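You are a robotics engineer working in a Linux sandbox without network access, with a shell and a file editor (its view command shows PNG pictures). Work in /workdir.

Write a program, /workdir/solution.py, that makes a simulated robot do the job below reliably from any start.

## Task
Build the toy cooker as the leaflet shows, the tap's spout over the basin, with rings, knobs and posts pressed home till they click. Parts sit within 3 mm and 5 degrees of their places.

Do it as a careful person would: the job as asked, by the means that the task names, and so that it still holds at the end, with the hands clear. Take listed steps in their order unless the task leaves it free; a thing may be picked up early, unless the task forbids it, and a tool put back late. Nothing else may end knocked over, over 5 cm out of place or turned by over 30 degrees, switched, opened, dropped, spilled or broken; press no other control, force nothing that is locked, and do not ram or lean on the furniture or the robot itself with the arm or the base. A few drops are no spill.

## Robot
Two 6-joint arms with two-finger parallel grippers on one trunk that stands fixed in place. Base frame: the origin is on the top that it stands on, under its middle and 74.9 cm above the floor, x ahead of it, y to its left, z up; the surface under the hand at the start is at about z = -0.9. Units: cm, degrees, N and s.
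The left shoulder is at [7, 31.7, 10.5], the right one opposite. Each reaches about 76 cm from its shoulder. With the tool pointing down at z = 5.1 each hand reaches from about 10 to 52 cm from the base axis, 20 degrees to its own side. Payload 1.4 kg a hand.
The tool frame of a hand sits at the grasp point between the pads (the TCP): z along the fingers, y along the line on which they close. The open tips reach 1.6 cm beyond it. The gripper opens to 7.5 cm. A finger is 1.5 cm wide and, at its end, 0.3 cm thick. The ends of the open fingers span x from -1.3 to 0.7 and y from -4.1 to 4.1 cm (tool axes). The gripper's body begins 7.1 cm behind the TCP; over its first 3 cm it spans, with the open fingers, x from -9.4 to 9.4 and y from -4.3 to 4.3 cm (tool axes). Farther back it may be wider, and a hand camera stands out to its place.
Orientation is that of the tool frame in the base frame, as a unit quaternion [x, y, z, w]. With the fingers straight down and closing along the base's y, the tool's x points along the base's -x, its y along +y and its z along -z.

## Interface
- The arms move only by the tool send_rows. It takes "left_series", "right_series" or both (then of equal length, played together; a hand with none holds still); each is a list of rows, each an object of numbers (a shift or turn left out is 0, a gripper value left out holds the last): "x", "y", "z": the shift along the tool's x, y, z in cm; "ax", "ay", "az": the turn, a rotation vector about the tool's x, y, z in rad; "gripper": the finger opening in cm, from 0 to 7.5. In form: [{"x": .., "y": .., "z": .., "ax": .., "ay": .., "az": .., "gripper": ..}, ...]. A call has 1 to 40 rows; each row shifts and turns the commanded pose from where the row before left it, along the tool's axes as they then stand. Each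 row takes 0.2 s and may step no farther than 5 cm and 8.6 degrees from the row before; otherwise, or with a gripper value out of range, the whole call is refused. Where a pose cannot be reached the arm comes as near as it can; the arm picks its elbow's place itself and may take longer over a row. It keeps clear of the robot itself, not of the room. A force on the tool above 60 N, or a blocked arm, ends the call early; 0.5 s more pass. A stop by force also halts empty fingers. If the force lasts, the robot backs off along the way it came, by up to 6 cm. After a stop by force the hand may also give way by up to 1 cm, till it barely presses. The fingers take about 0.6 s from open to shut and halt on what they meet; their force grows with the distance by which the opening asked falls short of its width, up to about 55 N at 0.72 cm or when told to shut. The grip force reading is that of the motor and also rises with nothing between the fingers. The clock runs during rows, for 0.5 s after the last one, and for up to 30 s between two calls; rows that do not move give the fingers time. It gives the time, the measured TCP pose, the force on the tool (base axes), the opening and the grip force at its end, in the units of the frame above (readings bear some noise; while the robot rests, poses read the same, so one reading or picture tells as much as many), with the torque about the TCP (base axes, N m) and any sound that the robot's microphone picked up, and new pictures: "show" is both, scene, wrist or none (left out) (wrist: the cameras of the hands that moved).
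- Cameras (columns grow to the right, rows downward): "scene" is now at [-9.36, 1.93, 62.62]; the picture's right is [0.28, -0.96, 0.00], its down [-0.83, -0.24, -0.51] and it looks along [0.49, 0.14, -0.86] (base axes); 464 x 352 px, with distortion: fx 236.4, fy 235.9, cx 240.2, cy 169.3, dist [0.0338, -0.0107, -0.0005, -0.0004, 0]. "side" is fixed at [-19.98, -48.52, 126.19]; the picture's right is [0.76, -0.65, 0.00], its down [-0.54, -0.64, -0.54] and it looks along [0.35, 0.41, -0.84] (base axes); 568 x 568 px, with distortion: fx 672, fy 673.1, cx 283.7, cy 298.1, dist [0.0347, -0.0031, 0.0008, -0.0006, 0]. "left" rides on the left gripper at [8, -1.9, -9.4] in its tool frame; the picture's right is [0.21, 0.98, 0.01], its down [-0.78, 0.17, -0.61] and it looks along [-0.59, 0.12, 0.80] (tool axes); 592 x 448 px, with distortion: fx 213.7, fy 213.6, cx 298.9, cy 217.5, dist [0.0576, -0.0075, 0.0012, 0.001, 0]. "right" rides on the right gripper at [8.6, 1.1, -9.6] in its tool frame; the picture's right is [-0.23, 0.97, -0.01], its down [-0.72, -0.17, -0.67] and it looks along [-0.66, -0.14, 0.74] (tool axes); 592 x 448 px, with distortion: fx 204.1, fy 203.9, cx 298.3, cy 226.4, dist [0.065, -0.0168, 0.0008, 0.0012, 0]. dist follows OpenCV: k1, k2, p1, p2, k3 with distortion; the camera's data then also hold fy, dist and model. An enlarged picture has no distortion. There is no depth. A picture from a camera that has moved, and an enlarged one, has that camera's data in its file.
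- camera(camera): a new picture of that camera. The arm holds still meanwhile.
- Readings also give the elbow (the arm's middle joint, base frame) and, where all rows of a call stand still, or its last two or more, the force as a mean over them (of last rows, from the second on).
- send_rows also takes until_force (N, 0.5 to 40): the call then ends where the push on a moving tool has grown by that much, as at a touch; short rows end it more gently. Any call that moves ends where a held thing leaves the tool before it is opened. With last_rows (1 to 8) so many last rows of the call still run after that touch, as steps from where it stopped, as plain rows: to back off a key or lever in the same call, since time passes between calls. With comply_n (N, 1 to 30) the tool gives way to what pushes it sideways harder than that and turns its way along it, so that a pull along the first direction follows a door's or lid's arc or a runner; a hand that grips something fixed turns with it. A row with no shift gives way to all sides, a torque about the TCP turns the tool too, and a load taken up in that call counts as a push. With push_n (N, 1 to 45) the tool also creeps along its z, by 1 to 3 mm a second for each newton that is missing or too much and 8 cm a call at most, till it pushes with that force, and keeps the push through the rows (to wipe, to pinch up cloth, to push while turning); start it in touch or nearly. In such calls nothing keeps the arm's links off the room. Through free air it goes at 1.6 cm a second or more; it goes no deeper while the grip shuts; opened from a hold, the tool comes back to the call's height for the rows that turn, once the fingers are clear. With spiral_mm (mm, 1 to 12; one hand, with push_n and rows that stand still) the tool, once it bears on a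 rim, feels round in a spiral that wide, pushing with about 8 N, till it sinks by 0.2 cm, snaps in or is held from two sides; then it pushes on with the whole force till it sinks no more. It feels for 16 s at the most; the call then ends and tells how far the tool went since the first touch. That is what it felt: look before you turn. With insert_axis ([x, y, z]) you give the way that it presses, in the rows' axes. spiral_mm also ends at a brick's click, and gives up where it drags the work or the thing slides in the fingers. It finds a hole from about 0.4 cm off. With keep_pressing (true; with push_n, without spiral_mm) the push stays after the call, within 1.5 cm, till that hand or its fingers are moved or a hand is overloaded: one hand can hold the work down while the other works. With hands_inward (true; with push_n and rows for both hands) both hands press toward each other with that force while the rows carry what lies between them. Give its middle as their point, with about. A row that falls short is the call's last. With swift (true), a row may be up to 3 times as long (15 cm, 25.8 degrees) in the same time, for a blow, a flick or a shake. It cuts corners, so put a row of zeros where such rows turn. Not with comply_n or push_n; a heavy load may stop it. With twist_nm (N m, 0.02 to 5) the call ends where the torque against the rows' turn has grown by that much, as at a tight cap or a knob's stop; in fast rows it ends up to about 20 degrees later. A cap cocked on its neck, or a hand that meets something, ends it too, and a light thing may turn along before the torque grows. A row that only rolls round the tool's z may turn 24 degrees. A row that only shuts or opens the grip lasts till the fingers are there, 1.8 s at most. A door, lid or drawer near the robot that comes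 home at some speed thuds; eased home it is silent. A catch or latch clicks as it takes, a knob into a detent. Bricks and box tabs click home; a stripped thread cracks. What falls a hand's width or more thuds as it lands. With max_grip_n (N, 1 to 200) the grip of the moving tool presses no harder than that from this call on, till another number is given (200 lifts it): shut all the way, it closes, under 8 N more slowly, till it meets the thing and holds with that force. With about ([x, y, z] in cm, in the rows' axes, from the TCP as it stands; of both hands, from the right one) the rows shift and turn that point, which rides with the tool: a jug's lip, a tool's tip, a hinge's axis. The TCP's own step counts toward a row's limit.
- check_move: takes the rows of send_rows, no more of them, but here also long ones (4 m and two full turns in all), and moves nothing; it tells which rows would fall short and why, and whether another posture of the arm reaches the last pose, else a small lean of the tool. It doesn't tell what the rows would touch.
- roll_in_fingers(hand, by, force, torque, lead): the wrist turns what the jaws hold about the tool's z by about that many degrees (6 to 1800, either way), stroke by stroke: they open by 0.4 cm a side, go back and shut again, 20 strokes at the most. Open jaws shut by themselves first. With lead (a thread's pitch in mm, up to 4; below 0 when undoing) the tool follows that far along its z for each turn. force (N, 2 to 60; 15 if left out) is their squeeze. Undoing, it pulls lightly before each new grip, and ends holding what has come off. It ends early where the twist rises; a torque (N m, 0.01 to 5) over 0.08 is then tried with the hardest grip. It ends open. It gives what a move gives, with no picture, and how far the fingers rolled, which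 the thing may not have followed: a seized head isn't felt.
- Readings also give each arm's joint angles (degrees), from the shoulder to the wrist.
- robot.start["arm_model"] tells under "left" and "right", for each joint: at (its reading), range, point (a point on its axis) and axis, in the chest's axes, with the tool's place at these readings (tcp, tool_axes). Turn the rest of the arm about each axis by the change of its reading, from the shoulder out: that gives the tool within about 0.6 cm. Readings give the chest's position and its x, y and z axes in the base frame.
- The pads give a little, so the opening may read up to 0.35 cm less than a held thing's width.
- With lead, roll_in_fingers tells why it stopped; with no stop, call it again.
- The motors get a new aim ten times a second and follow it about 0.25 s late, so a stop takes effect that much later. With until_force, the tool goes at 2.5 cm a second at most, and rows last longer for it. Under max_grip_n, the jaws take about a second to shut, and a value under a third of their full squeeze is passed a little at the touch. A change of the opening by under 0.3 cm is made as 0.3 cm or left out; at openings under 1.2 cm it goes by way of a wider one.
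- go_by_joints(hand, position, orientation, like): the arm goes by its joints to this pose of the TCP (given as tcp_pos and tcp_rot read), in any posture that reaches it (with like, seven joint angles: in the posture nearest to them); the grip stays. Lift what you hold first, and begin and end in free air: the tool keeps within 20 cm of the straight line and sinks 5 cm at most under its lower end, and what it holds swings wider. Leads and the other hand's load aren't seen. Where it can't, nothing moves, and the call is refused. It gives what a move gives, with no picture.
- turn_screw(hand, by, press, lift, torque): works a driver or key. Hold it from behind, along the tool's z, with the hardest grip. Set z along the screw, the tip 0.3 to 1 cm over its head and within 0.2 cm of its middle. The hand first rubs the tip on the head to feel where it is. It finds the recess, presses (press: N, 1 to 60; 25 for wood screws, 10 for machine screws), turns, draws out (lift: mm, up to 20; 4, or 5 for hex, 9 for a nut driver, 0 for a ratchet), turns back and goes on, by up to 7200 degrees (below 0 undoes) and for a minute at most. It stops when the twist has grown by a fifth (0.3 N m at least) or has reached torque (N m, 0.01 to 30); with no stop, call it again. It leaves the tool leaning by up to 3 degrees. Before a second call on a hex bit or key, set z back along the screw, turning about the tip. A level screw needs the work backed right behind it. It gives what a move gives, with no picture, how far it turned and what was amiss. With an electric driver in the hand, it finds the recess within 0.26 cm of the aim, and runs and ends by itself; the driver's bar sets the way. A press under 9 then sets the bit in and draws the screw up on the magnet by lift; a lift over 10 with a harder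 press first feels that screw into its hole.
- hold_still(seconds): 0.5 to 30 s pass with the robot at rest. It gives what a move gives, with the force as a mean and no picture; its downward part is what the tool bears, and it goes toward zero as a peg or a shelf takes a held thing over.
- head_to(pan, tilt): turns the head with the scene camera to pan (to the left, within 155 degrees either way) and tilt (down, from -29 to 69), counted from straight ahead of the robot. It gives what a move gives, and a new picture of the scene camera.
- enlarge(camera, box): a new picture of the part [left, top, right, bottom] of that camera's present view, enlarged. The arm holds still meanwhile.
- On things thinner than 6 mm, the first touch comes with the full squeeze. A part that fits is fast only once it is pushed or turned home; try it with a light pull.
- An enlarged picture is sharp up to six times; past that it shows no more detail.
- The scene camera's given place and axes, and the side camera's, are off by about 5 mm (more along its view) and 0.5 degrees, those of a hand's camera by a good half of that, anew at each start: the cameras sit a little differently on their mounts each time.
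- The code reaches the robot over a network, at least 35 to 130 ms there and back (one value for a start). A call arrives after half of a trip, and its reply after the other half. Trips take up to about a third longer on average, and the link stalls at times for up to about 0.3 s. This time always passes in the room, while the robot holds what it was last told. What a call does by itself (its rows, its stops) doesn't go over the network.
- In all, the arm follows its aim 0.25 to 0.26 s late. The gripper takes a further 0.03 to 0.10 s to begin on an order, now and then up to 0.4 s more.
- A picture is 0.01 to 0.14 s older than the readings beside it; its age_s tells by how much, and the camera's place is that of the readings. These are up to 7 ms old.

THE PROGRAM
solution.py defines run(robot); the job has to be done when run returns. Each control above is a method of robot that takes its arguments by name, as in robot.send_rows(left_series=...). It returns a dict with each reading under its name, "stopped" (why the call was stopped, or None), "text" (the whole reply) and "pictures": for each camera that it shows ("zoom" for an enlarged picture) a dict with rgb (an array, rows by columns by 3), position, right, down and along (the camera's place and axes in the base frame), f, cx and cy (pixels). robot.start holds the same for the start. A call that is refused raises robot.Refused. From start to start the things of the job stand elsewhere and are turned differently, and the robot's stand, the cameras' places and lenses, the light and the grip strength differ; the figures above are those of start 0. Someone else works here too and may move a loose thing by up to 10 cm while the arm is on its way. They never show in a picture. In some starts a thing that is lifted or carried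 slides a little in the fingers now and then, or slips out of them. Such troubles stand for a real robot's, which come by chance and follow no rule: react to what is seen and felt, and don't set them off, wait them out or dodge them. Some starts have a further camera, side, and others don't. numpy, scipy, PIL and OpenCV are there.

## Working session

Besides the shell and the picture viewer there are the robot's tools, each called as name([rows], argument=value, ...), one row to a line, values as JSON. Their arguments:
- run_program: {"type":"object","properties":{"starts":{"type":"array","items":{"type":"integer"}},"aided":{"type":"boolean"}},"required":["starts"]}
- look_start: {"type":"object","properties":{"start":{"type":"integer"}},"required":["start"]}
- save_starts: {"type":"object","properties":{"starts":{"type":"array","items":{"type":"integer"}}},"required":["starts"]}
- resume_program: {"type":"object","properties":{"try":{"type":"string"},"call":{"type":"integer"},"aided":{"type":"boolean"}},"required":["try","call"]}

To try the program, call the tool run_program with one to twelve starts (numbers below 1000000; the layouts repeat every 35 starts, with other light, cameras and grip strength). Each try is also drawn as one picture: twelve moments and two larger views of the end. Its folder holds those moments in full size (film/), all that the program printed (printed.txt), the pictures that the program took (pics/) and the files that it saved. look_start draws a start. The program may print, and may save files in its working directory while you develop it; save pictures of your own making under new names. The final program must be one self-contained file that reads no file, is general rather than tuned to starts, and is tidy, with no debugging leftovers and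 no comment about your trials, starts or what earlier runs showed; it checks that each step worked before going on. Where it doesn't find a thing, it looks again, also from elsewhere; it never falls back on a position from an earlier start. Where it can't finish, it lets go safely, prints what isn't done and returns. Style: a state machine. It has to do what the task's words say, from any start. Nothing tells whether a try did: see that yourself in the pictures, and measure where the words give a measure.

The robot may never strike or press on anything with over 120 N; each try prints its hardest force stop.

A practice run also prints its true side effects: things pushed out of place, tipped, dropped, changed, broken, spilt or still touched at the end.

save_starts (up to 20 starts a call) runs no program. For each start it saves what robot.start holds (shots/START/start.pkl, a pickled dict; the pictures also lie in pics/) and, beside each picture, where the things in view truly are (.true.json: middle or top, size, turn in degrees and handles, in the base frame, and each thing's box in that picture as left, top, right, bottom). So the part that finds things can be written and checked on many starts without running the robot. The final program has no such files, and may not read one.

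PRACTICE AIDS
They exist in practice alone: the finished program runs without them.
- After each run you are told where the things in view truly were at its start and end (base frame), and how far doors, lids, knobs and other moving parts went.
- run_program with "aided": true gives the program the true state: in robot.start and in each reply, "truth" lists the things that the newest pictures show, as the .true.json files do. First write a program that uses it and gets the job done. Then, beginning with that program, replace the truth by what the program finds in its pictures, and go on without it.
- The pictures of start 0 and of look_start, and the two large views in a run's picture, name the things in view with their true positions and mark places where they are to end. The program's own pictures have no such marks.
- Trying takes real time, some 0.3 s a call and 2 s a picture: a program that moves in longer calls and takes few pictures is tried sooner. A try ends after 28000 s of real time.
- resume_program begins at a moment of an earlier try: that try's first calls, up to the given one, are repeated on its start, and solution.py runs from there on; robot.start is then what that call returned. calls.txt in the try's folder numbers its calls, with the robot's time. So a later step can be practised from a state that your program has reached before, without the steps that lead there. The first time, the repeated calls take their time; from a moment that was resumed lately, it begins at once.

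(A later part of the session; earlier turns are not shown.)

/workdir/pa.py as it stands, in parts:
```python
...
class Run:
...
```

```bash
cd /workdir && ./nt 035_start218 219 330 | head -60; ./mc 2 600 035_start218:231,239,240,241
```

```text
[219 56] DROP ring 8 14 [34.97 3.75 12.01]
[222 56] TROUBLE the ring has slipped out of the fingers
[232 56] confirm red knob 0.62
[233 56] confirm red knob 0.56
[234 56] confirm blue knob 0.54
[237 57] recall ring 0.00
[238 57] recall ring 0.00
[239 57] look ring [41.05 3.83] 0.13
[240 58] look ring [35.96 3.83] 0.34
[241 58] look ring [76.71 -38.96] 0.14
[242 58] look ring [65.5 -49.15] 0.18
[245 59] recall ring 0.00
[246 59] recall ring 0.00
[247 59] look ring [41.05 2.81] 0.14
[248 60] look ring [35.96 2.81] 0.30
[249 60] look ring [38. 2.81] 0.29
[250 60] look ring [44.11 1.79] 0.14
[254 60] recall ring 0.00
[255 61] recall ring 0.00
[256 61] look ring [35.96 3.83] 0.35
[257 61] look ring [41.05 4.84] 0.13
[258 62] look ring [32.9 3.83] 0.34
[259 62] look ring [44.11 4.84] 0.13
[265 62] look ring [17.62 24.2 ] 0.00
[266 63] look ring [22.71 27.26] 0.03
[280 64] look ring [74.67 -45.08] 0.19
[281 64] look ring [71.62 -43.04] 0.15
[282 64] look ring [75.69 -42.02] 0.19
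[283 65] look ring [76.71 -49.15] 0.21
[291 65] look ring [38. 16.05] 0.02
[292 66] look ring [35.96 6.88] 0.27
[293 66] look ring [35.96 3.83] 0.30
[294 66] look ring [36.98 13. ] 0.00
[299 67] look ring [66.52 -47.12] 0.12
[300 68] look ring [77.73 -37.95] 0.05
[301 68] look ring [74.67 -37.95] 0.08
[302 68] look ring [72.64 -41. ] 0.05
[313 69] look ring [68.56 -52.21] 0.13
[314 70] look ring [70.6 -56.28] 0.14
[315 70] look ring [73.65 -58.32] 0.20
[316 70] look ring [75.69 -47.12] 0.12
[326 71] review tap 0.69 0.70
[326 71] review basin 0.66 0.65
[326 71] CHOSE ring 2.2 left 1 home tilt 8
[329 72] locate ring q 0.75 c 0.59 [-0.04 -0.02 -0.01 0. 0. 0. ] ['0.75']
```

View /workdir/v/a.png

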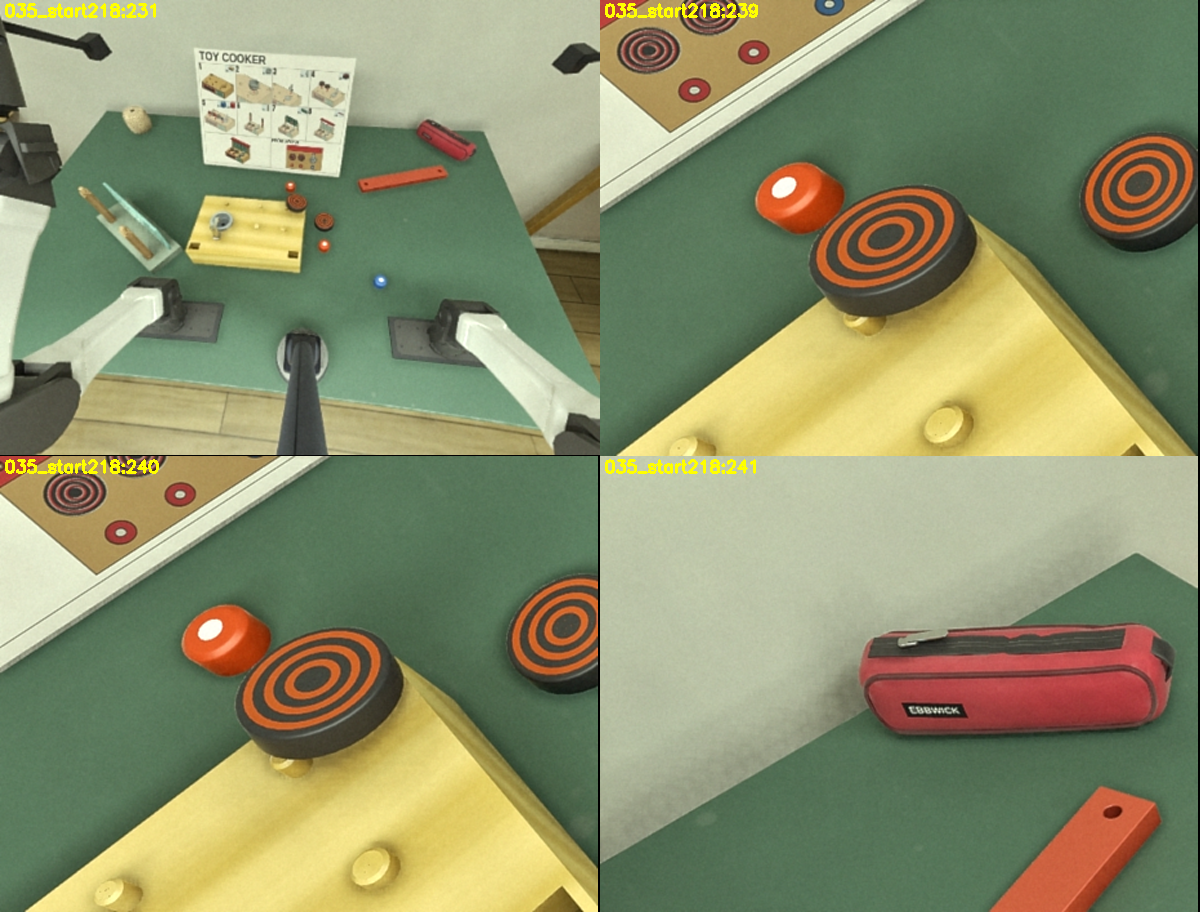

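```bash
cd /workdir && for s in 215 216; do echo "=== $s"; n=$(grep -n 'DROP' runs/035_start$s/notes.txt | tail -1 | cut -d: -f1); tail -n +$n runs/035_start$s/notes.txt | grep -v 'confirm\|review' | sed 's/  */ /g; s/\[ /[/g' | cut -c1-170 | head -42; done
```

```text
=== 215
[944 158] DROP post2 7 27 [32.18 21. 23.78]
[945 158] HEARD thud
[947 158] TROUBLE the post has slipped out of the fingers
[947 158] == RECOVER
[952 158] == SURVEY
[960 158] recall post 0.00
[961 158] recall post 0.04
[962 159] look post [32.63 13.38] 0.80
[962 159] FOUND post [32.45 13.21 0.74] 0.80 [0. 1. -0.] table
[962 159] == REVIEW
[963 160] == ARRANGE
[963 160] == CHOOSE
[963 163] CHOSE post 20.9 left 98 table tilt 60
[963 163] == TAKE
[967 163] locate post q 0.85 c 0.98 [-0.07 0.07 0.05 0. 0. 0.02] ['0.85']
[973 164] locate post q 0.87 c 0.95 [0.1 -0.18 -0.07 0. 0. 0.03] ['0.87']
[977 164] at grasp [-0.03 -0.02 -0. -0.48 -0.23 -0.11]
[978 164] width 2.14 2.22 [0.03 -0.05 -0. -0.28 -0.02 0.13]
[980 164] == PLACE
[987 164] == SURVEY
[996 164] recall post 0.17
[997 166] look post [46.55 24.22] 0.58
[998 166] look post [41.88 21.88] 0.65
[999 167] look post [50.06 25.38] 0.51
[1000 168] look post [43.05 23.05] 0.62
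[1000 168] FOUND post [42.34 21.55 6.57] 0.65 [0. 0. 1.] table
[1000 168] == REVIEW
[1001 168] == ARRANGE
[1001 168] == CHOOSE
[1001 168] CHOSE post 3.1 left 14 home tilt 32
[1001 168] == TAKE
[1005 169] locate post q 0.68 c 1.00 [-1.17 -0.42 0.23 0. 0. 0.47] ['0.68']
[1010 169] locate post q 0.45 c 0.98 [0.03 -0.17 0.2 0. 0. 0.22] ['0.45']
[1010 169] locate post q 0.45 c 0.98 [0.04 -0.17 0.19 0. 0. 0.22] ['0.45']
[1010 170] locate post q 0.45 c 0.98 [0.04 -0.17 0.2 0. 0. 0.22] ['0.45']
[1014 170] at grasp [0.01 -0.03 0.07 -0.02 0.24 0.03]
[1015 170] width 1.6 1.67 [-0.05 0.04 0.01 -0.22 -0. -0.05]
[1017 170] == PLACE
[1022 170] measure q 0.93 0.70 n 144 298 blk [0.16 0.06 -0.02 0.02 -0.02 0.09] part [-0.01 0.18 -0.29 0.63 -0.25 0.12]
[1026 171] measure q 0.91 0.58 n 108 317 blk [0.03 -0.03 -0.04 0.02 -0.02 0.15] part [0. -0.01 -0.19 -0.48 -0.01 -0.07]
[1026 172] measure q 0.91 0.45 n 99 296 blk [0.03 -0.06 -0.06 0.01 -0.02 0.18] part [0. -0.04 -0.62 -0.48 -0.05 -0.16]
[1027 172] enter [0.02 -0.23 0.34 -0.39 0.32 -0.25] -0.61 [-0.4 2.3 -1.1]
=== 216
[378 191] DROP ring 6 23 [19.06 -46.79 5.8 ]
[381 191] TROUBLE the ring has slipped out of the fingers
[381 191] == RECOVER
[386 191] == SURVEY
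[396 191] recall ring 0.17
[397 192] recall ring 0.00
[398 192] look ring [18.98 -46.93] 0.73
[398 192] FOUND ring [18.49 -46.25 0.44] 0.73 [-0. -0. 1.] table
[398 192] == REVIEW
[399 192] == ARRANGE
[399 192] == CHOOSE
[399 193] CHOSE ring 2.4 right 1 home tilt 8
[399 193] == TAKE
[402 193] locate ring q 0.71 c 0.65 [0.05 -0.28 0.01 0. 0. 0. ] ['0.71']
[405 193] locate ring q 0.71 c 0.72 [-0.01 -0.03 -0.04 0. 0. 0. ] ['0.71']
[409 193] at grasp [-0.01 0.04 0.07 0.18 0.06 -0.06]
[410 193] width 5.44 5.57 [-0.03 0.06 0.04 0.09 0.33 -0.1 ]
[412 193] == PLACE
[417 194] measure q 0.74 0.74 n 197 330 blk [0.05 0.16 -0.09 0.03 0.04 -0.02] part [0. -0.04 -0.01 -0.17 0.21 -0.01]
[421 195] measure q 0.76 0.73 n 174 329 blk [0.05 -0.03 0. 0. -0.01 -0.05] part [0.02 0. -0.01 -0.1 -0.01 -0.01]
[422 195] enter [-0.13 -0.08 0.74 0.2 0.75 -0.29] -0.21 [0.6 0.3 0.2]
[423 195] enter [-0.05 -0.1 0.62 -0.18 0.04 -0.22] -0.26 [1. 1.4 0.9]
[424 195] enter [-0.01 -0.01 0.6 -0.14 -0. 0.02] -0.21 [0.5 1.1 0.2]
[425 195] enter [0.11 0.09 0.46 0.22 -0.31 0.39] -0.17 [0.7 1.2 0.2]
[426 195] enter [0.04 0.09 0.45 0.15 -0.25 0.36] -0.11 [0.2 0. -0.6]
[427 195] enter [-0.01 0.01 0.44 -0.11 -0.02 -0.07] -0.05 [0.7 0.4 0.2]
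[428 195] enter [-0.02 -0.03 0.3 -0.19 0.05 -0.09] -0.01 [-0.3 1.2 0.4]
[429 195] enter [-0.04 -0.02 0.08 -0.23 0.21 -0.15] -0.05 [-1.5 -2.6 -1.4]
[430 195] enter [0.02 0.06 -0.36 0.13 -0.06 -0.15] -0.19 [1.4 2.6 2.6]
[431 195] enter [-0.02 0.01 -0.73 0.06 0.15 -0.01] -0.26 [-3.7 -5. -1.4]
[431 195] lower [-0.02 0.02 0.25 0.06 0.15 -0.01] -0.26 [-3.7 -5. -1.4]
[432 195] lower [0.04 0.01 0.12 -0.02 -0.26 0.2 ] -0.09 [3.1 4.5 2.3]
[433 195] lower [0.05 0.02 0.04 -0.03 -0.1 0.17] 0.13 [-1.5 -2.6 1.3]
[434 195] HEARD snap
[434 195] lower [0.02 0.05 -0.01 -0.03 -0.25 0.23] 0.38 [4.9 6.8 4.9]
[438 195] == CHECK
[442 195] measure q 0.76 0.77 n 190 358 blk [-0.05 -0.01 0.02 0.02 0.01 0.02] part [-0.04 0. 0.04 -0.16 0.15 0.02]
[442 195] SEATED ring 0.01 0.02 0.2 True
[442 195] == SURVEY
[448 196] == REVIEW
[449 196] == ARRANGE
[449 196] == CHOOSE
```

```bash
cd /workdir && ./nt 035_start216 449 600 | grep -v 'confirm\|review' | head -30; ./nt 035_start215 1027 1200 | grep -v 'confirm\|review\|enter\|lower' | tail -24; ./mc 3 400 035_start216:452,455,465 035_start215:996,1005,1010
```

```text
[449 196] CHOSE ring 4.2 right 0 home tilt 0
[452 196] locate ring q 0.74 c 0.60 [0.1 -0.03 -0.05 0. 0. 0. ] ['0.74']
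[456 197] locate ring q 0.74 c 0.63 [-0.01 0. -0.01 0. 0. 0. ] ['0.74']
[460 197] at grasp [0. -0.02 -3.46 0.24 -0.12 0.21]
[460 197] TROUBLE the fingers do not get down to the ring
[465 197] TROUBLE the right arm has fallen short of its aim
[469 197] TROUBLE the right arm has fallen short of its aim
[482 198] CHOSE ring 5.5 right 0 home tilt 0
[485 198] locate ring q 0.74 c 0.59 [-0.01 0.03 -0.01 0. 0. 0. ] ['0.74']
[489 198] locate ring q 0.73 c 0.62 [0.01 -0.02 0.01 0. 0. 0. ] ['0.73']
[493 198] at grasp [0.05 -0.01 -3.65 0.09 -0.05 0.11]
[493 198] TROUBLE the fingers do not get down to the ring
[498 198] TROUBLE the right arm has fallen short of its aim
[511 200] CHOSE ring 7.1 right 0 home tilt 0
[514 200] locate ring q 0.73 c 0.58 [-0.01 0.06 -0.02 0. 0. 0. ] ['0.73']
[518 200] locate ring q 0.74 c 0.64 [0.01 -0.05 0.02 0. 0. 0. ] ['0.74']
[522 200] at grasp [-0.03 0.03 -3.52 -0.09 -0.07 0.2 ]
[522 200] TROUBLE the fingers do not get down to the ring
[527 200] TROUBLE the right arm has fallen short of its aim
[528 200] TROUBLE the right arm has fallen short of its aim
[1074 175] push 6 [-1.2 1.8 2.6] [0.06, 0.0, -0.1] 0 42 1.6
[1075 175] push 12 [-2. 7.8 8.2] [0.05, 0.01, -0.24] 0 42 6.7
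[1076 175] push 18 [-2.1 4. 16.9] [-0.12, -0.11, -0.31] 0 42 12.7
[1077 175] push 24 [4.5 -4.8 26. ] [0.35, 0.31, -0.46] 0 43 17.9
[1078 175] push 30 [-1.2 2.4 25.9] [-0.03, 0.06, -0.32] 0 43 18.2
[1079 175] push 36 [0.2 3.9 32.2] [-0.07, 0.05, -0.37] 0 43 23.0
[1086 176] measure q 0.83 0.53 n 116 414 blk [0.02 0.04 0.04 0.01 0.03 0.06] part [0.06 0.06 0.1 -0.44 -0.11 1.08]
[1086 176] measure q 0.84 0.77 n 114 401 blk [0.02 0.05 0.05 0.01 0.03 0.05] part [-0.03 0.11 -0.4 -0.59 -0.04 -3. ]
[1086 177] SEATED post 0.02 -0.48 1.1 False
[1097 177] push 6 [0.9 -4. 7.7] [0.05, 0.03, 0.03] 0 28 7.0
[1098 177] push 12 [-0.5 1.5 10.1] [0.03, 0.07, 0.04] 0 28 8.7
[1099 177] push 18 [0.5 -0.1 18.3] [-0.02, 0.08, -0.06] 0 28 15.2
[1100 177] push 24 [-1.7 2.8 21.7] [-0.13, 0.04, -0.05] 0 28 19.4
[1101 177] push 30 [-0.6 2. 26. ] [-0.19, 0.05, -0.03] 0 28 24.0
[1107 177] measure q 0.76 0.44 n 33 345 blk [0.02 -0.02 0.01 0. -0. -0.27] part [-0.03 -0.04 -0.03 0.04 -0.08 -1.5 ]
[1107 178] measure q 0.76 0.72 n 33 412 blk [0.01 -0.02 0.03 0.01 0. -0.24] part [-0.03 -0.04 1.87 0.05 -0.08 -1.54]
[1107 178] SEATED post 0.03 1.36 0.2 False
[1107 178] TROUBLE the post does not sit right
[1110 178] TROUBLE out of the left arm's reach
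[1113 178] TROUBLE out of the left arm's reach
[1116 178] TROUBLE out of the left arm's reach
[1119 178] TROUBLE out of the left arm's reach
[1122 178] TROUBLE out of the left arm's reach
[1125 178] TROUBLE out of the left arm's reachTraceback (most recent call last):
  File "/workdir/./mc", line 10, in <module>
    i=list(withrgb(R.L[k-R.base][2])['pictures'].values())[0]['rgb'][:,:,::-1]; f=min(w/i.shape[1],.76*w/i.shape[0])
      ~~~~~~~~~~~~~~~~~~~~~~~~~~~~~~~~~~~~~~~~~~~~~~~~~~~~^^^
IndexError: list index out of range
```

View /workdir/v/a.png

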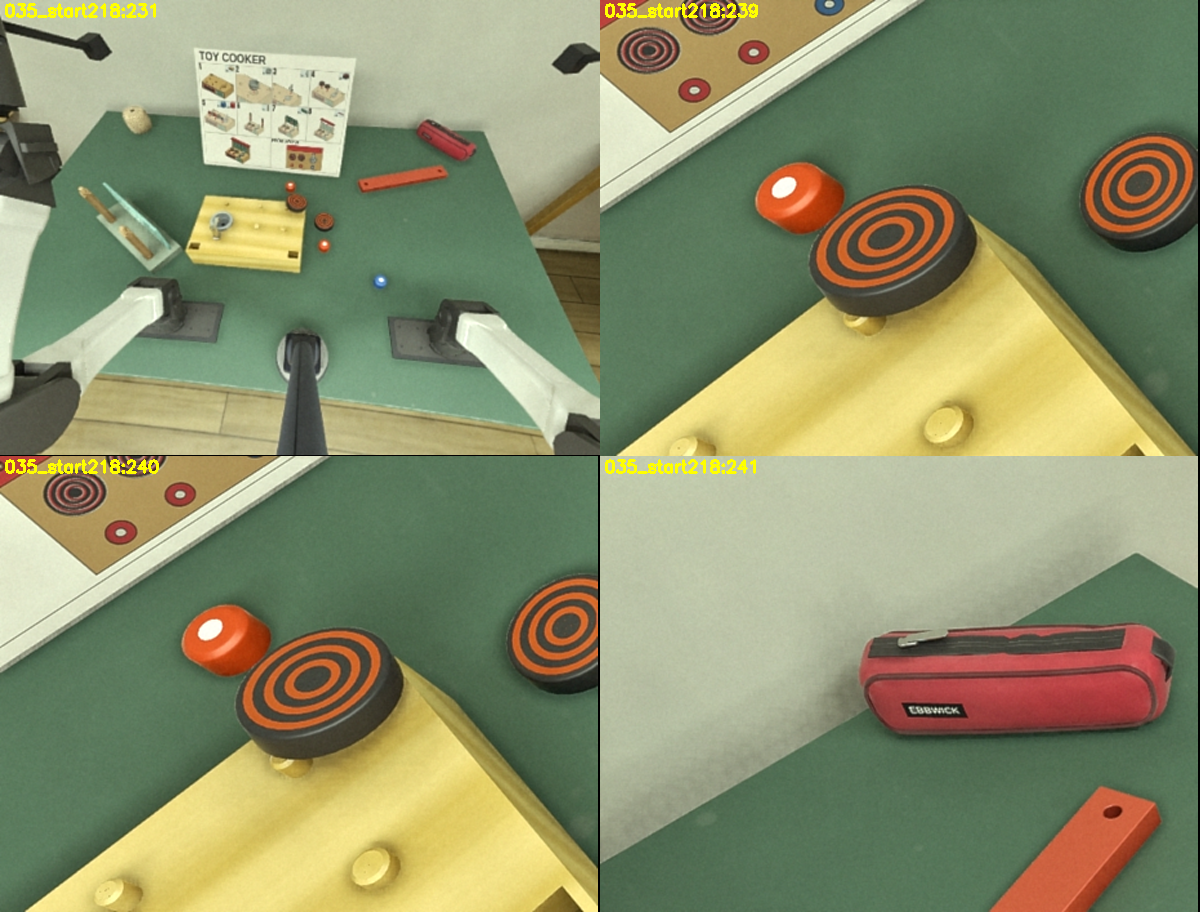

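```bash
cd /workdir && ./py <<'E'
from pa import *
R=Run('035_start216')
for c in range(450,470):
    n,k,r=R.L[c]
    t=r['text']
    import re
    extra=[l for l in t.split('\n') if 'short' in l or 'clear' in l or 'itself' in l]
    print(c,n,len(k.get('right_series',[])),r.get('right_tcp_pos'),r.get('right_joint angles'),r.get('right_grip_width'),r.get('right_contact_force'),[e[:260] for e in extra])
E
./mc 3 400 035_start216:452,456,443 035_start215:996,1005,1010
```

```text
450 send_rows 2 [26.46, -30.12, 62.33] [1.1, -44.5, 0.0, 110.2, -31.7, 91.3, -1.8] 7.51 [-0.9, 0.2, 0.2] []
451 send_rows 25 [17.21, -36.02, 6.52] [-12.6, -32.5, 0.0, 141.0, 65.7, 91.1, -45.1] 7.51 [0.7, 0.1, 1.5] []
452 enlarge 0 None None None None []
453 send_rows 5 [17.35, -35.99, 5.02] [-12.4, -31.7, 0.0, 144.1, 61.9, 91.1, -44.9] 7.51 [0.0, 0.0, 0.6] []
454 send_rows 5 [17.37, -35.97, 4.93] [-12.2, -31.8, 0.0, 144.3, 61.6, 91.1, -44.7] 7.51 [-1.1, -0.2, 0.6] ["right hand out of reach, approached as far as the arm can: row 2 (row 2: the arm would meet the robot's body; short by 0.3 cm and 0.0 degrees)"]
455 send_rows 5 [17.37, -35.97, 4.93] [-12.2, -31.8, 0.0, 144.3, 61.6, 91.1, -44.7] 7.51 [0.0, -0.8, 1.4] ["right hand out of reach, approached as far as the arm can: row 2 (row 2: the arm would meet the robot's body; short by 0.3 cm and 0.0 degrees)"]
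456 enlarge 0 None None None None []
457 send_rows 6 [17.37, -35.97, 4.93] [-12.2, -31.8, 0.0, 144.3, 61.6, 91.1, -44.7] 7.51 [-0.1, -0.4, -0.3] ["right hand out of reach, approached as far as the arm can: row 2 (row 2: the arm would meet the robot's body; short by 0.3 cm and 0.0 degrees)"]
458 send_rows 5 [17.37, -35.97, 4.93] [-12.2, -31.8, 0.0, 144.3, 61.6, 91.1, -44.7] 7.51 [-0.7, 0.1, 1.3] ["right hand out of reach, approached as far as the arm can: row 3 (row 3: the arm would meet the robot's body; short by 0.4 cm and 1.0 degrees)"]
459 send_rows 2 [17.37, -35.97, 4.93] [-12.2, -31.8, 0.0, 144.3, 61.6, 91.1, -44.7] 7.51 [-0.9, -0.4, 1.2] []
460 send_rows 2 [17.37, -35.97, 4.93] [-12.2, -31.8, 0.0, 144.3, 61.6, 91.1, -44.7] 7.51 [-0.7, 0.0, 0.4] []
461 send_rows 8 [18.35, -36.28, 10.58] [-12.4, -33.4, 0.0, 132.2, 71.7, 91.5, -44.1] 7.51 [-0.4, 0.6, -1.2] []
462 send_rows 7 [18.95, -36.42, 16.26] [-12.2, -33.0, 0.0, 119.2, 80.6, 91.9, -43.3] 7.51 [0.4, -0.4, -2.4] []
463 send_rows 2 [18.96, -36.42, 16.25] [-12.2, -33.0, 0.0, 119.2, 80.6, 91.9, -43.3] 7.51 [0.0, -0.9, -0.3] []
464 send_rows 8 [18.67, -36.36, 19.69] [-12.1, -31.3, 0.0, 110.1, 87.4, 91.9, -43.1] 7.51 [0.6, 0.2, -0.1] ['right hand out of reach, approached as far as the arm can: row 7 (row 7: joint 4 at its end (1 is at the shoulder); short by 0.4 cm and 0.0 degrees)']
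465 send_rows 8 [18.73, -36.41, 19.78] [-12.2, -31.2, 0.0, 109.9, 87.4, 91.9, -43.3] 7.51 [-0.6, 0.6, -1.4] ['right hand out of reach, approached as far as the arm can: row 2 (row 2: joint 4 at its end (1 is at the shoulder); short by 0.7 cm and 0.0 degrees)']
466 send_rows 11 [19.57, -36.6, 20.22] [-12.2, -29.1, 0.0, 107.9, 87.2, 92.2, -42.8] 7.51 [0.1, -0.5, -1.6] ['right hand out of reach, approached as far as the arm can: row 11 (row 11: joint 4 at its end (1 is at the shoulder); short by 0.5 cm and 0.0 degrees)']
467 send_rows 3 [20.38, -36.87, 20.67] [-12.0, -27.1, 0.0, 105.9, 87.1, 92.7, -42.2] 7.51 [0.2, 0.0, -0.8] []
468 send_rows 2 [20.38, -36.88, 20.67] [-12.0, -27.1, 0.0, 106.0, 87.1, 92.7, -42.2] 7.51 [-0.4, -1.3, -1.6] []
469 send_rows 9 [22.57, -37.26, 23.93] [-11.8, -25.0, 0.0, 97.7, 86.9, 92.8, -41.8] 7.51 [-0.5, 0.5, -0.4] ['right hand out of reach, approached as far as the arm can: row 7 (row 7: joint 4 at its end (1 is at the shoulder); short by 0.8 cm and 1.0 degrees)']Traceback (most recent call last):
  File "/workdir/./mc", line 10, in <module>
    i=list(withrgb(R.L[k-R.base][2])['pictures'].values())[0]['rgb'][:,:,::-1]; f=min(w/i.shape[1],.76*w/i.shape[0])
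      ~~~~~~~~~~~~~~~~~~~~~~~~~~~~~~~~~~~~~~~~~~~~~~~~~~~~^^^
IndexError: list index out of range
```

View /workdir/v/a.png

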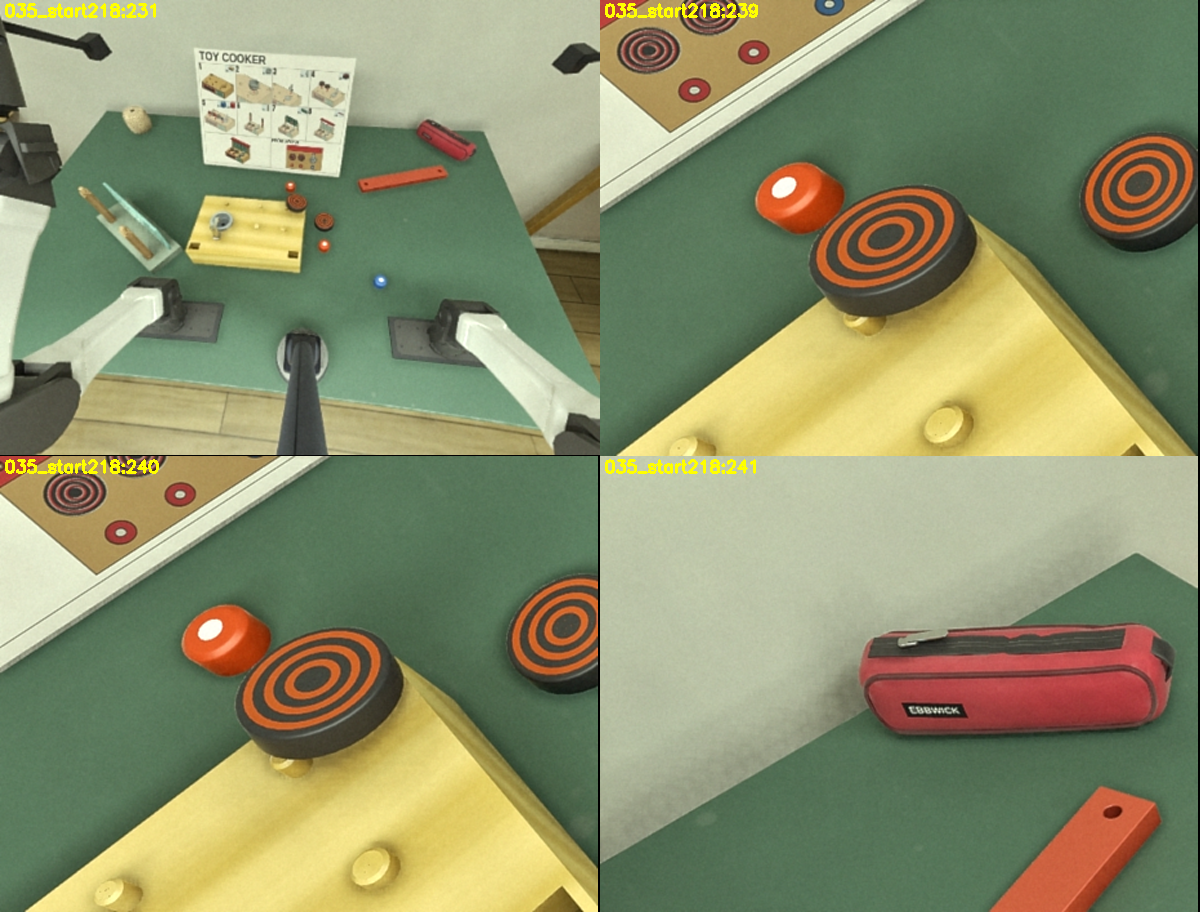

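```bash
cd /workdir && sed -n 1,260p src/e_plan.py
```

```text
# ---------------------------------------------------------------- room and planning

class Thing:
    """One object of the toy; its place is "table" (lying loose), "rest", "socket", "hand" or "home"."""

    def __init__(self, kind, pose=np.eye(4), place="table"):
        self.kind, self.pose, self.place = kind, pose, place
        self.origin = self.goal = None                  # the spots from and to which it was last carried
        self.haunts = []                                # the poses and places at which to look first if it is missing
        self.clicked = self.fallen = False
        self.showing, self.takes = 0, 0                 # how well the head has seen it at home; how often it was taken
        self.shunned = Counter()                        # how often each arm and grasp has failed with it

    @property
    def corners(self):
        return carry(self.pose, self.kind.corners)

    @property
    def middle(self):
        return carry(self.pose, self.kind.middle[None])[0]


def set_down(group, pose):
    """Moves a group of things as one, so that the first has this pose."""
    change = pose @ inverse(group[0].pose)
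    for thing in group:
        thing.pose = change @ thing.pose
    return group


def copy_at(group, pose):
    return set_down([Thing(thing.kind, thing.pose, thing.place) for thing in group], pose)


def box_distance(points, boxes):
    out = np.full(points.shape[:-1], np.inf)
    for middle, half in boxes:
        beyond = abs(points - middle) - half
        out = np.minimum(out, length(np.maximum(beyond, 0)) + np.minimum(beyond.max(-1), 0))
    return out


class Room:
    """Everything that an arm must keep clear of."""
    CORNER, CELLS = np.array([-40.0, -100.0, 0.0]), (135, 200, 40)      # the 1 cm grid of the fixed things
    FAR = 12.0

    def __init__(self):
        self.table, self.arms, self.edges = -0.4, [], np.zeros((0, 3))
        self.things, self.missing = [], []              # the things whose places are known, and groups of the others
        self.set_clutter(np.zeros(self.CELLS[:2]))

    def other(self, arm):
        return self.arms[arm is self.arms[0]]

    def named(self, name):
        return [thing for thing in self.things if thing.kind.name == name]

    def at(self, *places):
        return [thing for thing in self.things if thing.place in places]

    @property
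    def block(self):
        if not self.named("block"):
            raise Trouble("the block is not to be seen")
        return self.named("block")[0]

    def group(self, thing):
        """A thing on the table with the parts that stand in it."""
        return [thing] + self.at(*{"block": ("home", "socket"), "rest": ("rest",)}.get(thing.kind.name, ()))

    def lose(self, group, *haunts):
        group[0].haunts = haunts or [(group[0].pose, group[0].place)]
        self.things = [thing for thing in self.things if thing not in group]
        self.missing.append(group)

    @staticmethod
    def lift_for(thing):
        """How far a part has to go straight up to come free."""
        return {"table": 2.0, "rest": 2.2, "socket": thing.kind.entry + 1}[thing.place]

    def set_clutter(self, heights):
        """Takes the height of whatever else stands on each cell of the table."""
        self.heights = heights  #D
        free = np.arange(self.CELLS[2]) + 1 > heights[:, :, None]
        self.clutter = np.full(self.CELLS, self.FAR, np.float32)
        if not free.all():
            self.clutter[:] = np.minimum(ndimage.distance_transform_edt(free) - 0.5, self.FAR)

    def inset(self, points):
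        """How far points lie inside the table's edges."""
        return np.min(-(points[..., :2] @ self.edges[:, :2].T + self.edges[:, 2]), -1, initial=99)

    def concealed(self, points, eyes):
        """Which points the robot's feet or one of the large things hide from the eyes."""
        out = hidden(points, eyes, [prism(np.array(middle), np.array(half)) for middle, half in ROBOT_BOXES[:6]])
        for thing in self.at("table", "rest", "home"):
            if thing.kind.large:
                view = inverse(thing.pose)
                out |= hidden(carry(view, points), carry(view, eyes), thing.kind.solids[:1])
        return out

    def distance(self, points, skip=()):
        out = np.minimum(points[..., 2] - self.table, self.FAR)
        cells = np.moveaxis(points - self.CORNER - (0, 0, self.table), -1, 0)
        out = np.minimum(out, ndimage.map_coordinates(self.clutter, cells, order=1, mode="nearest"))
        for edge in self.edges[self.edges[:, 0] > 0.4]:                 # a wall may rise from any edge ahead
            out = np.minimum(out, -(points[..., :2] @ edge[:2] + edge[2]))
        for thing in self.things:
            if thing.place != "hand" and thing not in skip:
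                near = length(points - thing.middle) < thing.kind.radius + self.FAR
                out[near] = np.minimum(out[near], box_distance(carry(inverse(thing.pose), points[near]),
                                                               thing.kind.boxes))
        return out

    def clearances(self, arm, q, opening, skip=(), loaded=False):
        """The room that an arm has in the postures q[n, 6] from things, the trunk, itself and the other arm."""
        centres, radii = arm.balls(q, opening, loaded)
        things = self.distance(centres, skip) - radii
        things[:, :4] += 0.45                                           # the fingertips work close to things
        trunk = np.full(things.shape, self.FAR)
        trunk[:, :-9] = box_distance(centres[:, :-9], ROBOT_BOXES[:4])
        close = length(centres[..., :2] - (-8, 0)) < 24
        trunk[close] = np.minimum(trunk[close], box_distance(centres[close], ROBOT_BOXES[4:]))
        trunk = (trunk - radii).min(1)
        close = trunk < 6
        read = carry(tool_at(arm.given_base, q[close] - arm.offsets),
                     arm.open_hand(np.broadcast_to(opening, close.shape)[close]))
        guarded = np.minimum(box_distance(read, GUARDED_BOXES) - GUARD_ROOM, box_distance(read, ROBOT_BOXES[4:6]) - 0.7)
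        trunk[close] = np.minimum(trunk[close], (guarded - arm.hand[:, 3]).min(1))
        own = length(centres[:, 8:-9:2, None] - centres[:, None, -4:]) - radii[8:-9:2, None] - radii[-4:] + 1
        wrist = centres[:, -11, :2] - arm.base[:2, 3]                   # must stay ahead of the first joint's axis
        ahead = wrist[:, 0] * np.cos(q[:, 0]) + wrist[:, 1] * np.sin(q[:, 0])
        other, apart = self.other(arm), np.full(things.shape, 2 * self.FAR)
        there, sizes = other.balls(other.q[None], other.opening, True)
        close = ((centres > there.min(1) - self.FAR) & (centres < there.max(1) + self.FAR)).all(2)
        apart[close] = (cdist(centres[close], there[0]) - sizes).min(1)
        return np.array([things.min(1), trunk, own.min((1, 2)), 4 * (ahead - 6), (apart - radii).min(1) - 3])

    def clearance(self, arm, q, opening, skip=(), loaded=False):
        return self.clearances(arm, q, opening, skip, loaded).min(0)

    def path(self, arm, goal, margin=2.5):
        """Free lines of postures that lead from the arm's own to the goal, with the hand as low as may be."""
        ends = np.array([arm.aim, goal])
        room = self.clearances(arm, ends, arm.opening, loaded=True)[:, None] - 0.15
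        tips = tool_at(arm.base, ends)[:, :3, 3]

        def free(q):
            away = length(tool_at(arm.base, q)[:, None, :3, 3] - tips)
            needed = np.minimum(margin, (room + 0.15 * away).min(2))
            return all((self.clearances(arm, q[i::3], arm.opening, loaded=True) >= needed[:, i::3]).all()
                       for i in range(3))

        def line(a, b):
            return np.linspace(a, b, int(abs(b - a).max() / (2 * DEG)) + 12)

        straight, (low, high) = tool_at(arm.base, line(*ends)), arm.limits(0.5 * DEG)
        shares = np.linspace(0, 1, len(straight))
        for hump in (0, 2, 4, 7, 10, 14, 19):
            heights = tips[0, 2] + shares * (tips[1, 2] - tips[0, 2]) + hump * (1 - (2 * shares - 1) ** 8)
            q = np.clip(joints_for(arm.base, shift(z=(heights - straight[:, 2, 3]).clip(0)) @ straight),
                        np.minimum(low, ends.min(0)), np.maximum(high, ends.max(0)))
            if (abs(np.diff([ends[0], *q, goal], axis=0)) < 12 * DEG).all() and free(q):
                return [q]
        trees = [[[end]] for end in ends]                               # free ways that lead off from either end
        for attempt in range(800):
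            tree, others, margin = trees[attempt % 2], trees[1 - attempt % 2], 0.999 * margin
            way = tree[RANDOM.integers(len(tree)) if attempt > 12 else 0]
            via = way[-1] + min(0.05 * attempt + 0.1, RANDOM.uniform(0, 0.7)) * (STOWED - way[-1]) * (0, 1, 1, 1, 0, 0)
            via += RANDOM.uniform(0, min(attempt / 30, 1.5)) * RANDOM.normal(0, (0.25, 0.2, 0.25, 0.3, 0.2, 0.4))
            way = way + [np.clip(via, low, high)]
            if free(line(*way[-2:])):
                tree.append(way)
                for onward in sorted(others, key=lambda onward: length(onward[-1] - way[-1]))[:2]:
                    if free(line(way[-1], onward[-1])):
                        way = (way + onward[::-1])[::1 - 2 * (attempt % 2)]
                        for i in range(len(way) - 2, 0, -1):
                            if free(line(way[i - 1], way[i + 1])):
                                del way[i]
                        return [line(a, b) for a, b in zip(way, way[1:])]
        raise Trouble(f"no free way for the {arm.side} arm")


Spot = namedtuple("Spot", "pose place lift")
Move = namedtuple("Move", "arm grasp source target")
Table = namedtuple("Table", "spot costs poses")


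def jaw_room(kind, grasp, taking):
    """The opening of the jaws before they take a part, or after they let it go."""
    return np.minimum(kind.widths[grasp] + (2.4 if taking else 1.0), WIDEST)


def seat(kind, block_pose, place):
    return Spot(block_pose @ shift(*np.array(place) * kind.scale), "home", kind.entry + max(kind.headroom - 0.6, 1.1))


def reach_costs(arm, q):
    """A cost for each posture that grows near the joints' ends and with a stretched arm; inf if it is out."""
    q, (low, high) = np.nan_to_num(q), arm.limits()
    spare, elbow = np.minimum(q - low, high - q).min(-1) / DEG, q[..., 2] / DEG
    costs = 1.5 * ramp(spare, 12, 0) ** 2 + 7 * ramp(spare, 3.5, 1) + ramp(elbow, 65, 35) + 7 * ramp(elbow, 35, 28)
    return np.where((spare > 1) & (elbow > 28), costs + 0.3 * q[..., 4] ** 2 + 0.12 * q[..., 5] ** 2, np.inf)


def weakness(arm, tools, point):
    """A cost for each tool pose that grows as the arm can press less hard at a point."""
    return ramp(arm.strength(np.nan_to_num(joints_for(arm.base, tools)), point), CLICK_FORCE, 15)


def remoteness(block, poses):
    """A cost for each pose of the block that grows where a post would stand too far out to be pressed hard."""
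    seats = carry(poses, block.kind.scale * np.array([place for name, place in STEPS if name == "post"]))
    reach = np.min([length(seats[..., :2] - base[:2]) for base in ARM_BASES.values()], 0)
    return 2 * (reach - 44).clip(0).sum(-1)


def fingertips(swings, tilts):
    """Tool poses that have the fingertips at the origin."""
    return turn(Z, swings) @ turn(Y, -tilts) @ POINTING_DOWN @ shift(z=-FINGER_TIP)


def cheapest(choices):
    """Of pairs of a cost and a plan the best, or (inf, None)."""
    return min([(np.inf, None), *choices], key=lambda choice: choice[0])


def allot(parts, goals, way):
    """Shares like parts out among their goals; gives the part for the first goal and its way (the cost first)."""
    ways = {(part, i): way(part, goal) for part in parts for i, goal in enumerate(goals[:len(parts)])}
    order = min(itertools.permutations(parts),
                key=lambda order: sum(min(ways[part, i][0], 30 if i else 99) for i, part in enumerate(order)))
    return order[0], ways[order[0], 0]


class Planner:
    """Chooses arms and grasps, and places to put a part down between two grasps."""

    def __init__(self, room):
        self.room = room

    def posture_costs(self, arm, tools, opening, skip=()):
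        """A cost for each tool pose that grows near the joints' ends and near obstacles; inf if it is out."""
        q = joints_for(arm.base, tools)
        costs = reach_costs(arm, q)
        ok = np.isfinite(costs)
        if ok.any():
            room = self.room.clearance(arm, q[ok], np.broadcast_to(opening, ok.shape)[ok], skip)
            costs[ok] += np.where(room > 0.35, 1.2 * ramp(room, 1.8, 0.6) + 3 * ramp(room, 0.65, 0.35), np.inf)
        return costs

    def table(self, thing, spot, taking):
        """For each arm and grasp the cost of working at a spot, and the twin of the spot's pose that gives it."""
        kind, costs, poses = thing.kind, [], []
        twins, grasps = spot.pose @ kind.twins, np.arange(len(kind.grasps))
        tools = twins[:, None] @ kind.grasps
        low = shift(z=kind.drop * (spot.place == "home")) @ tools
```

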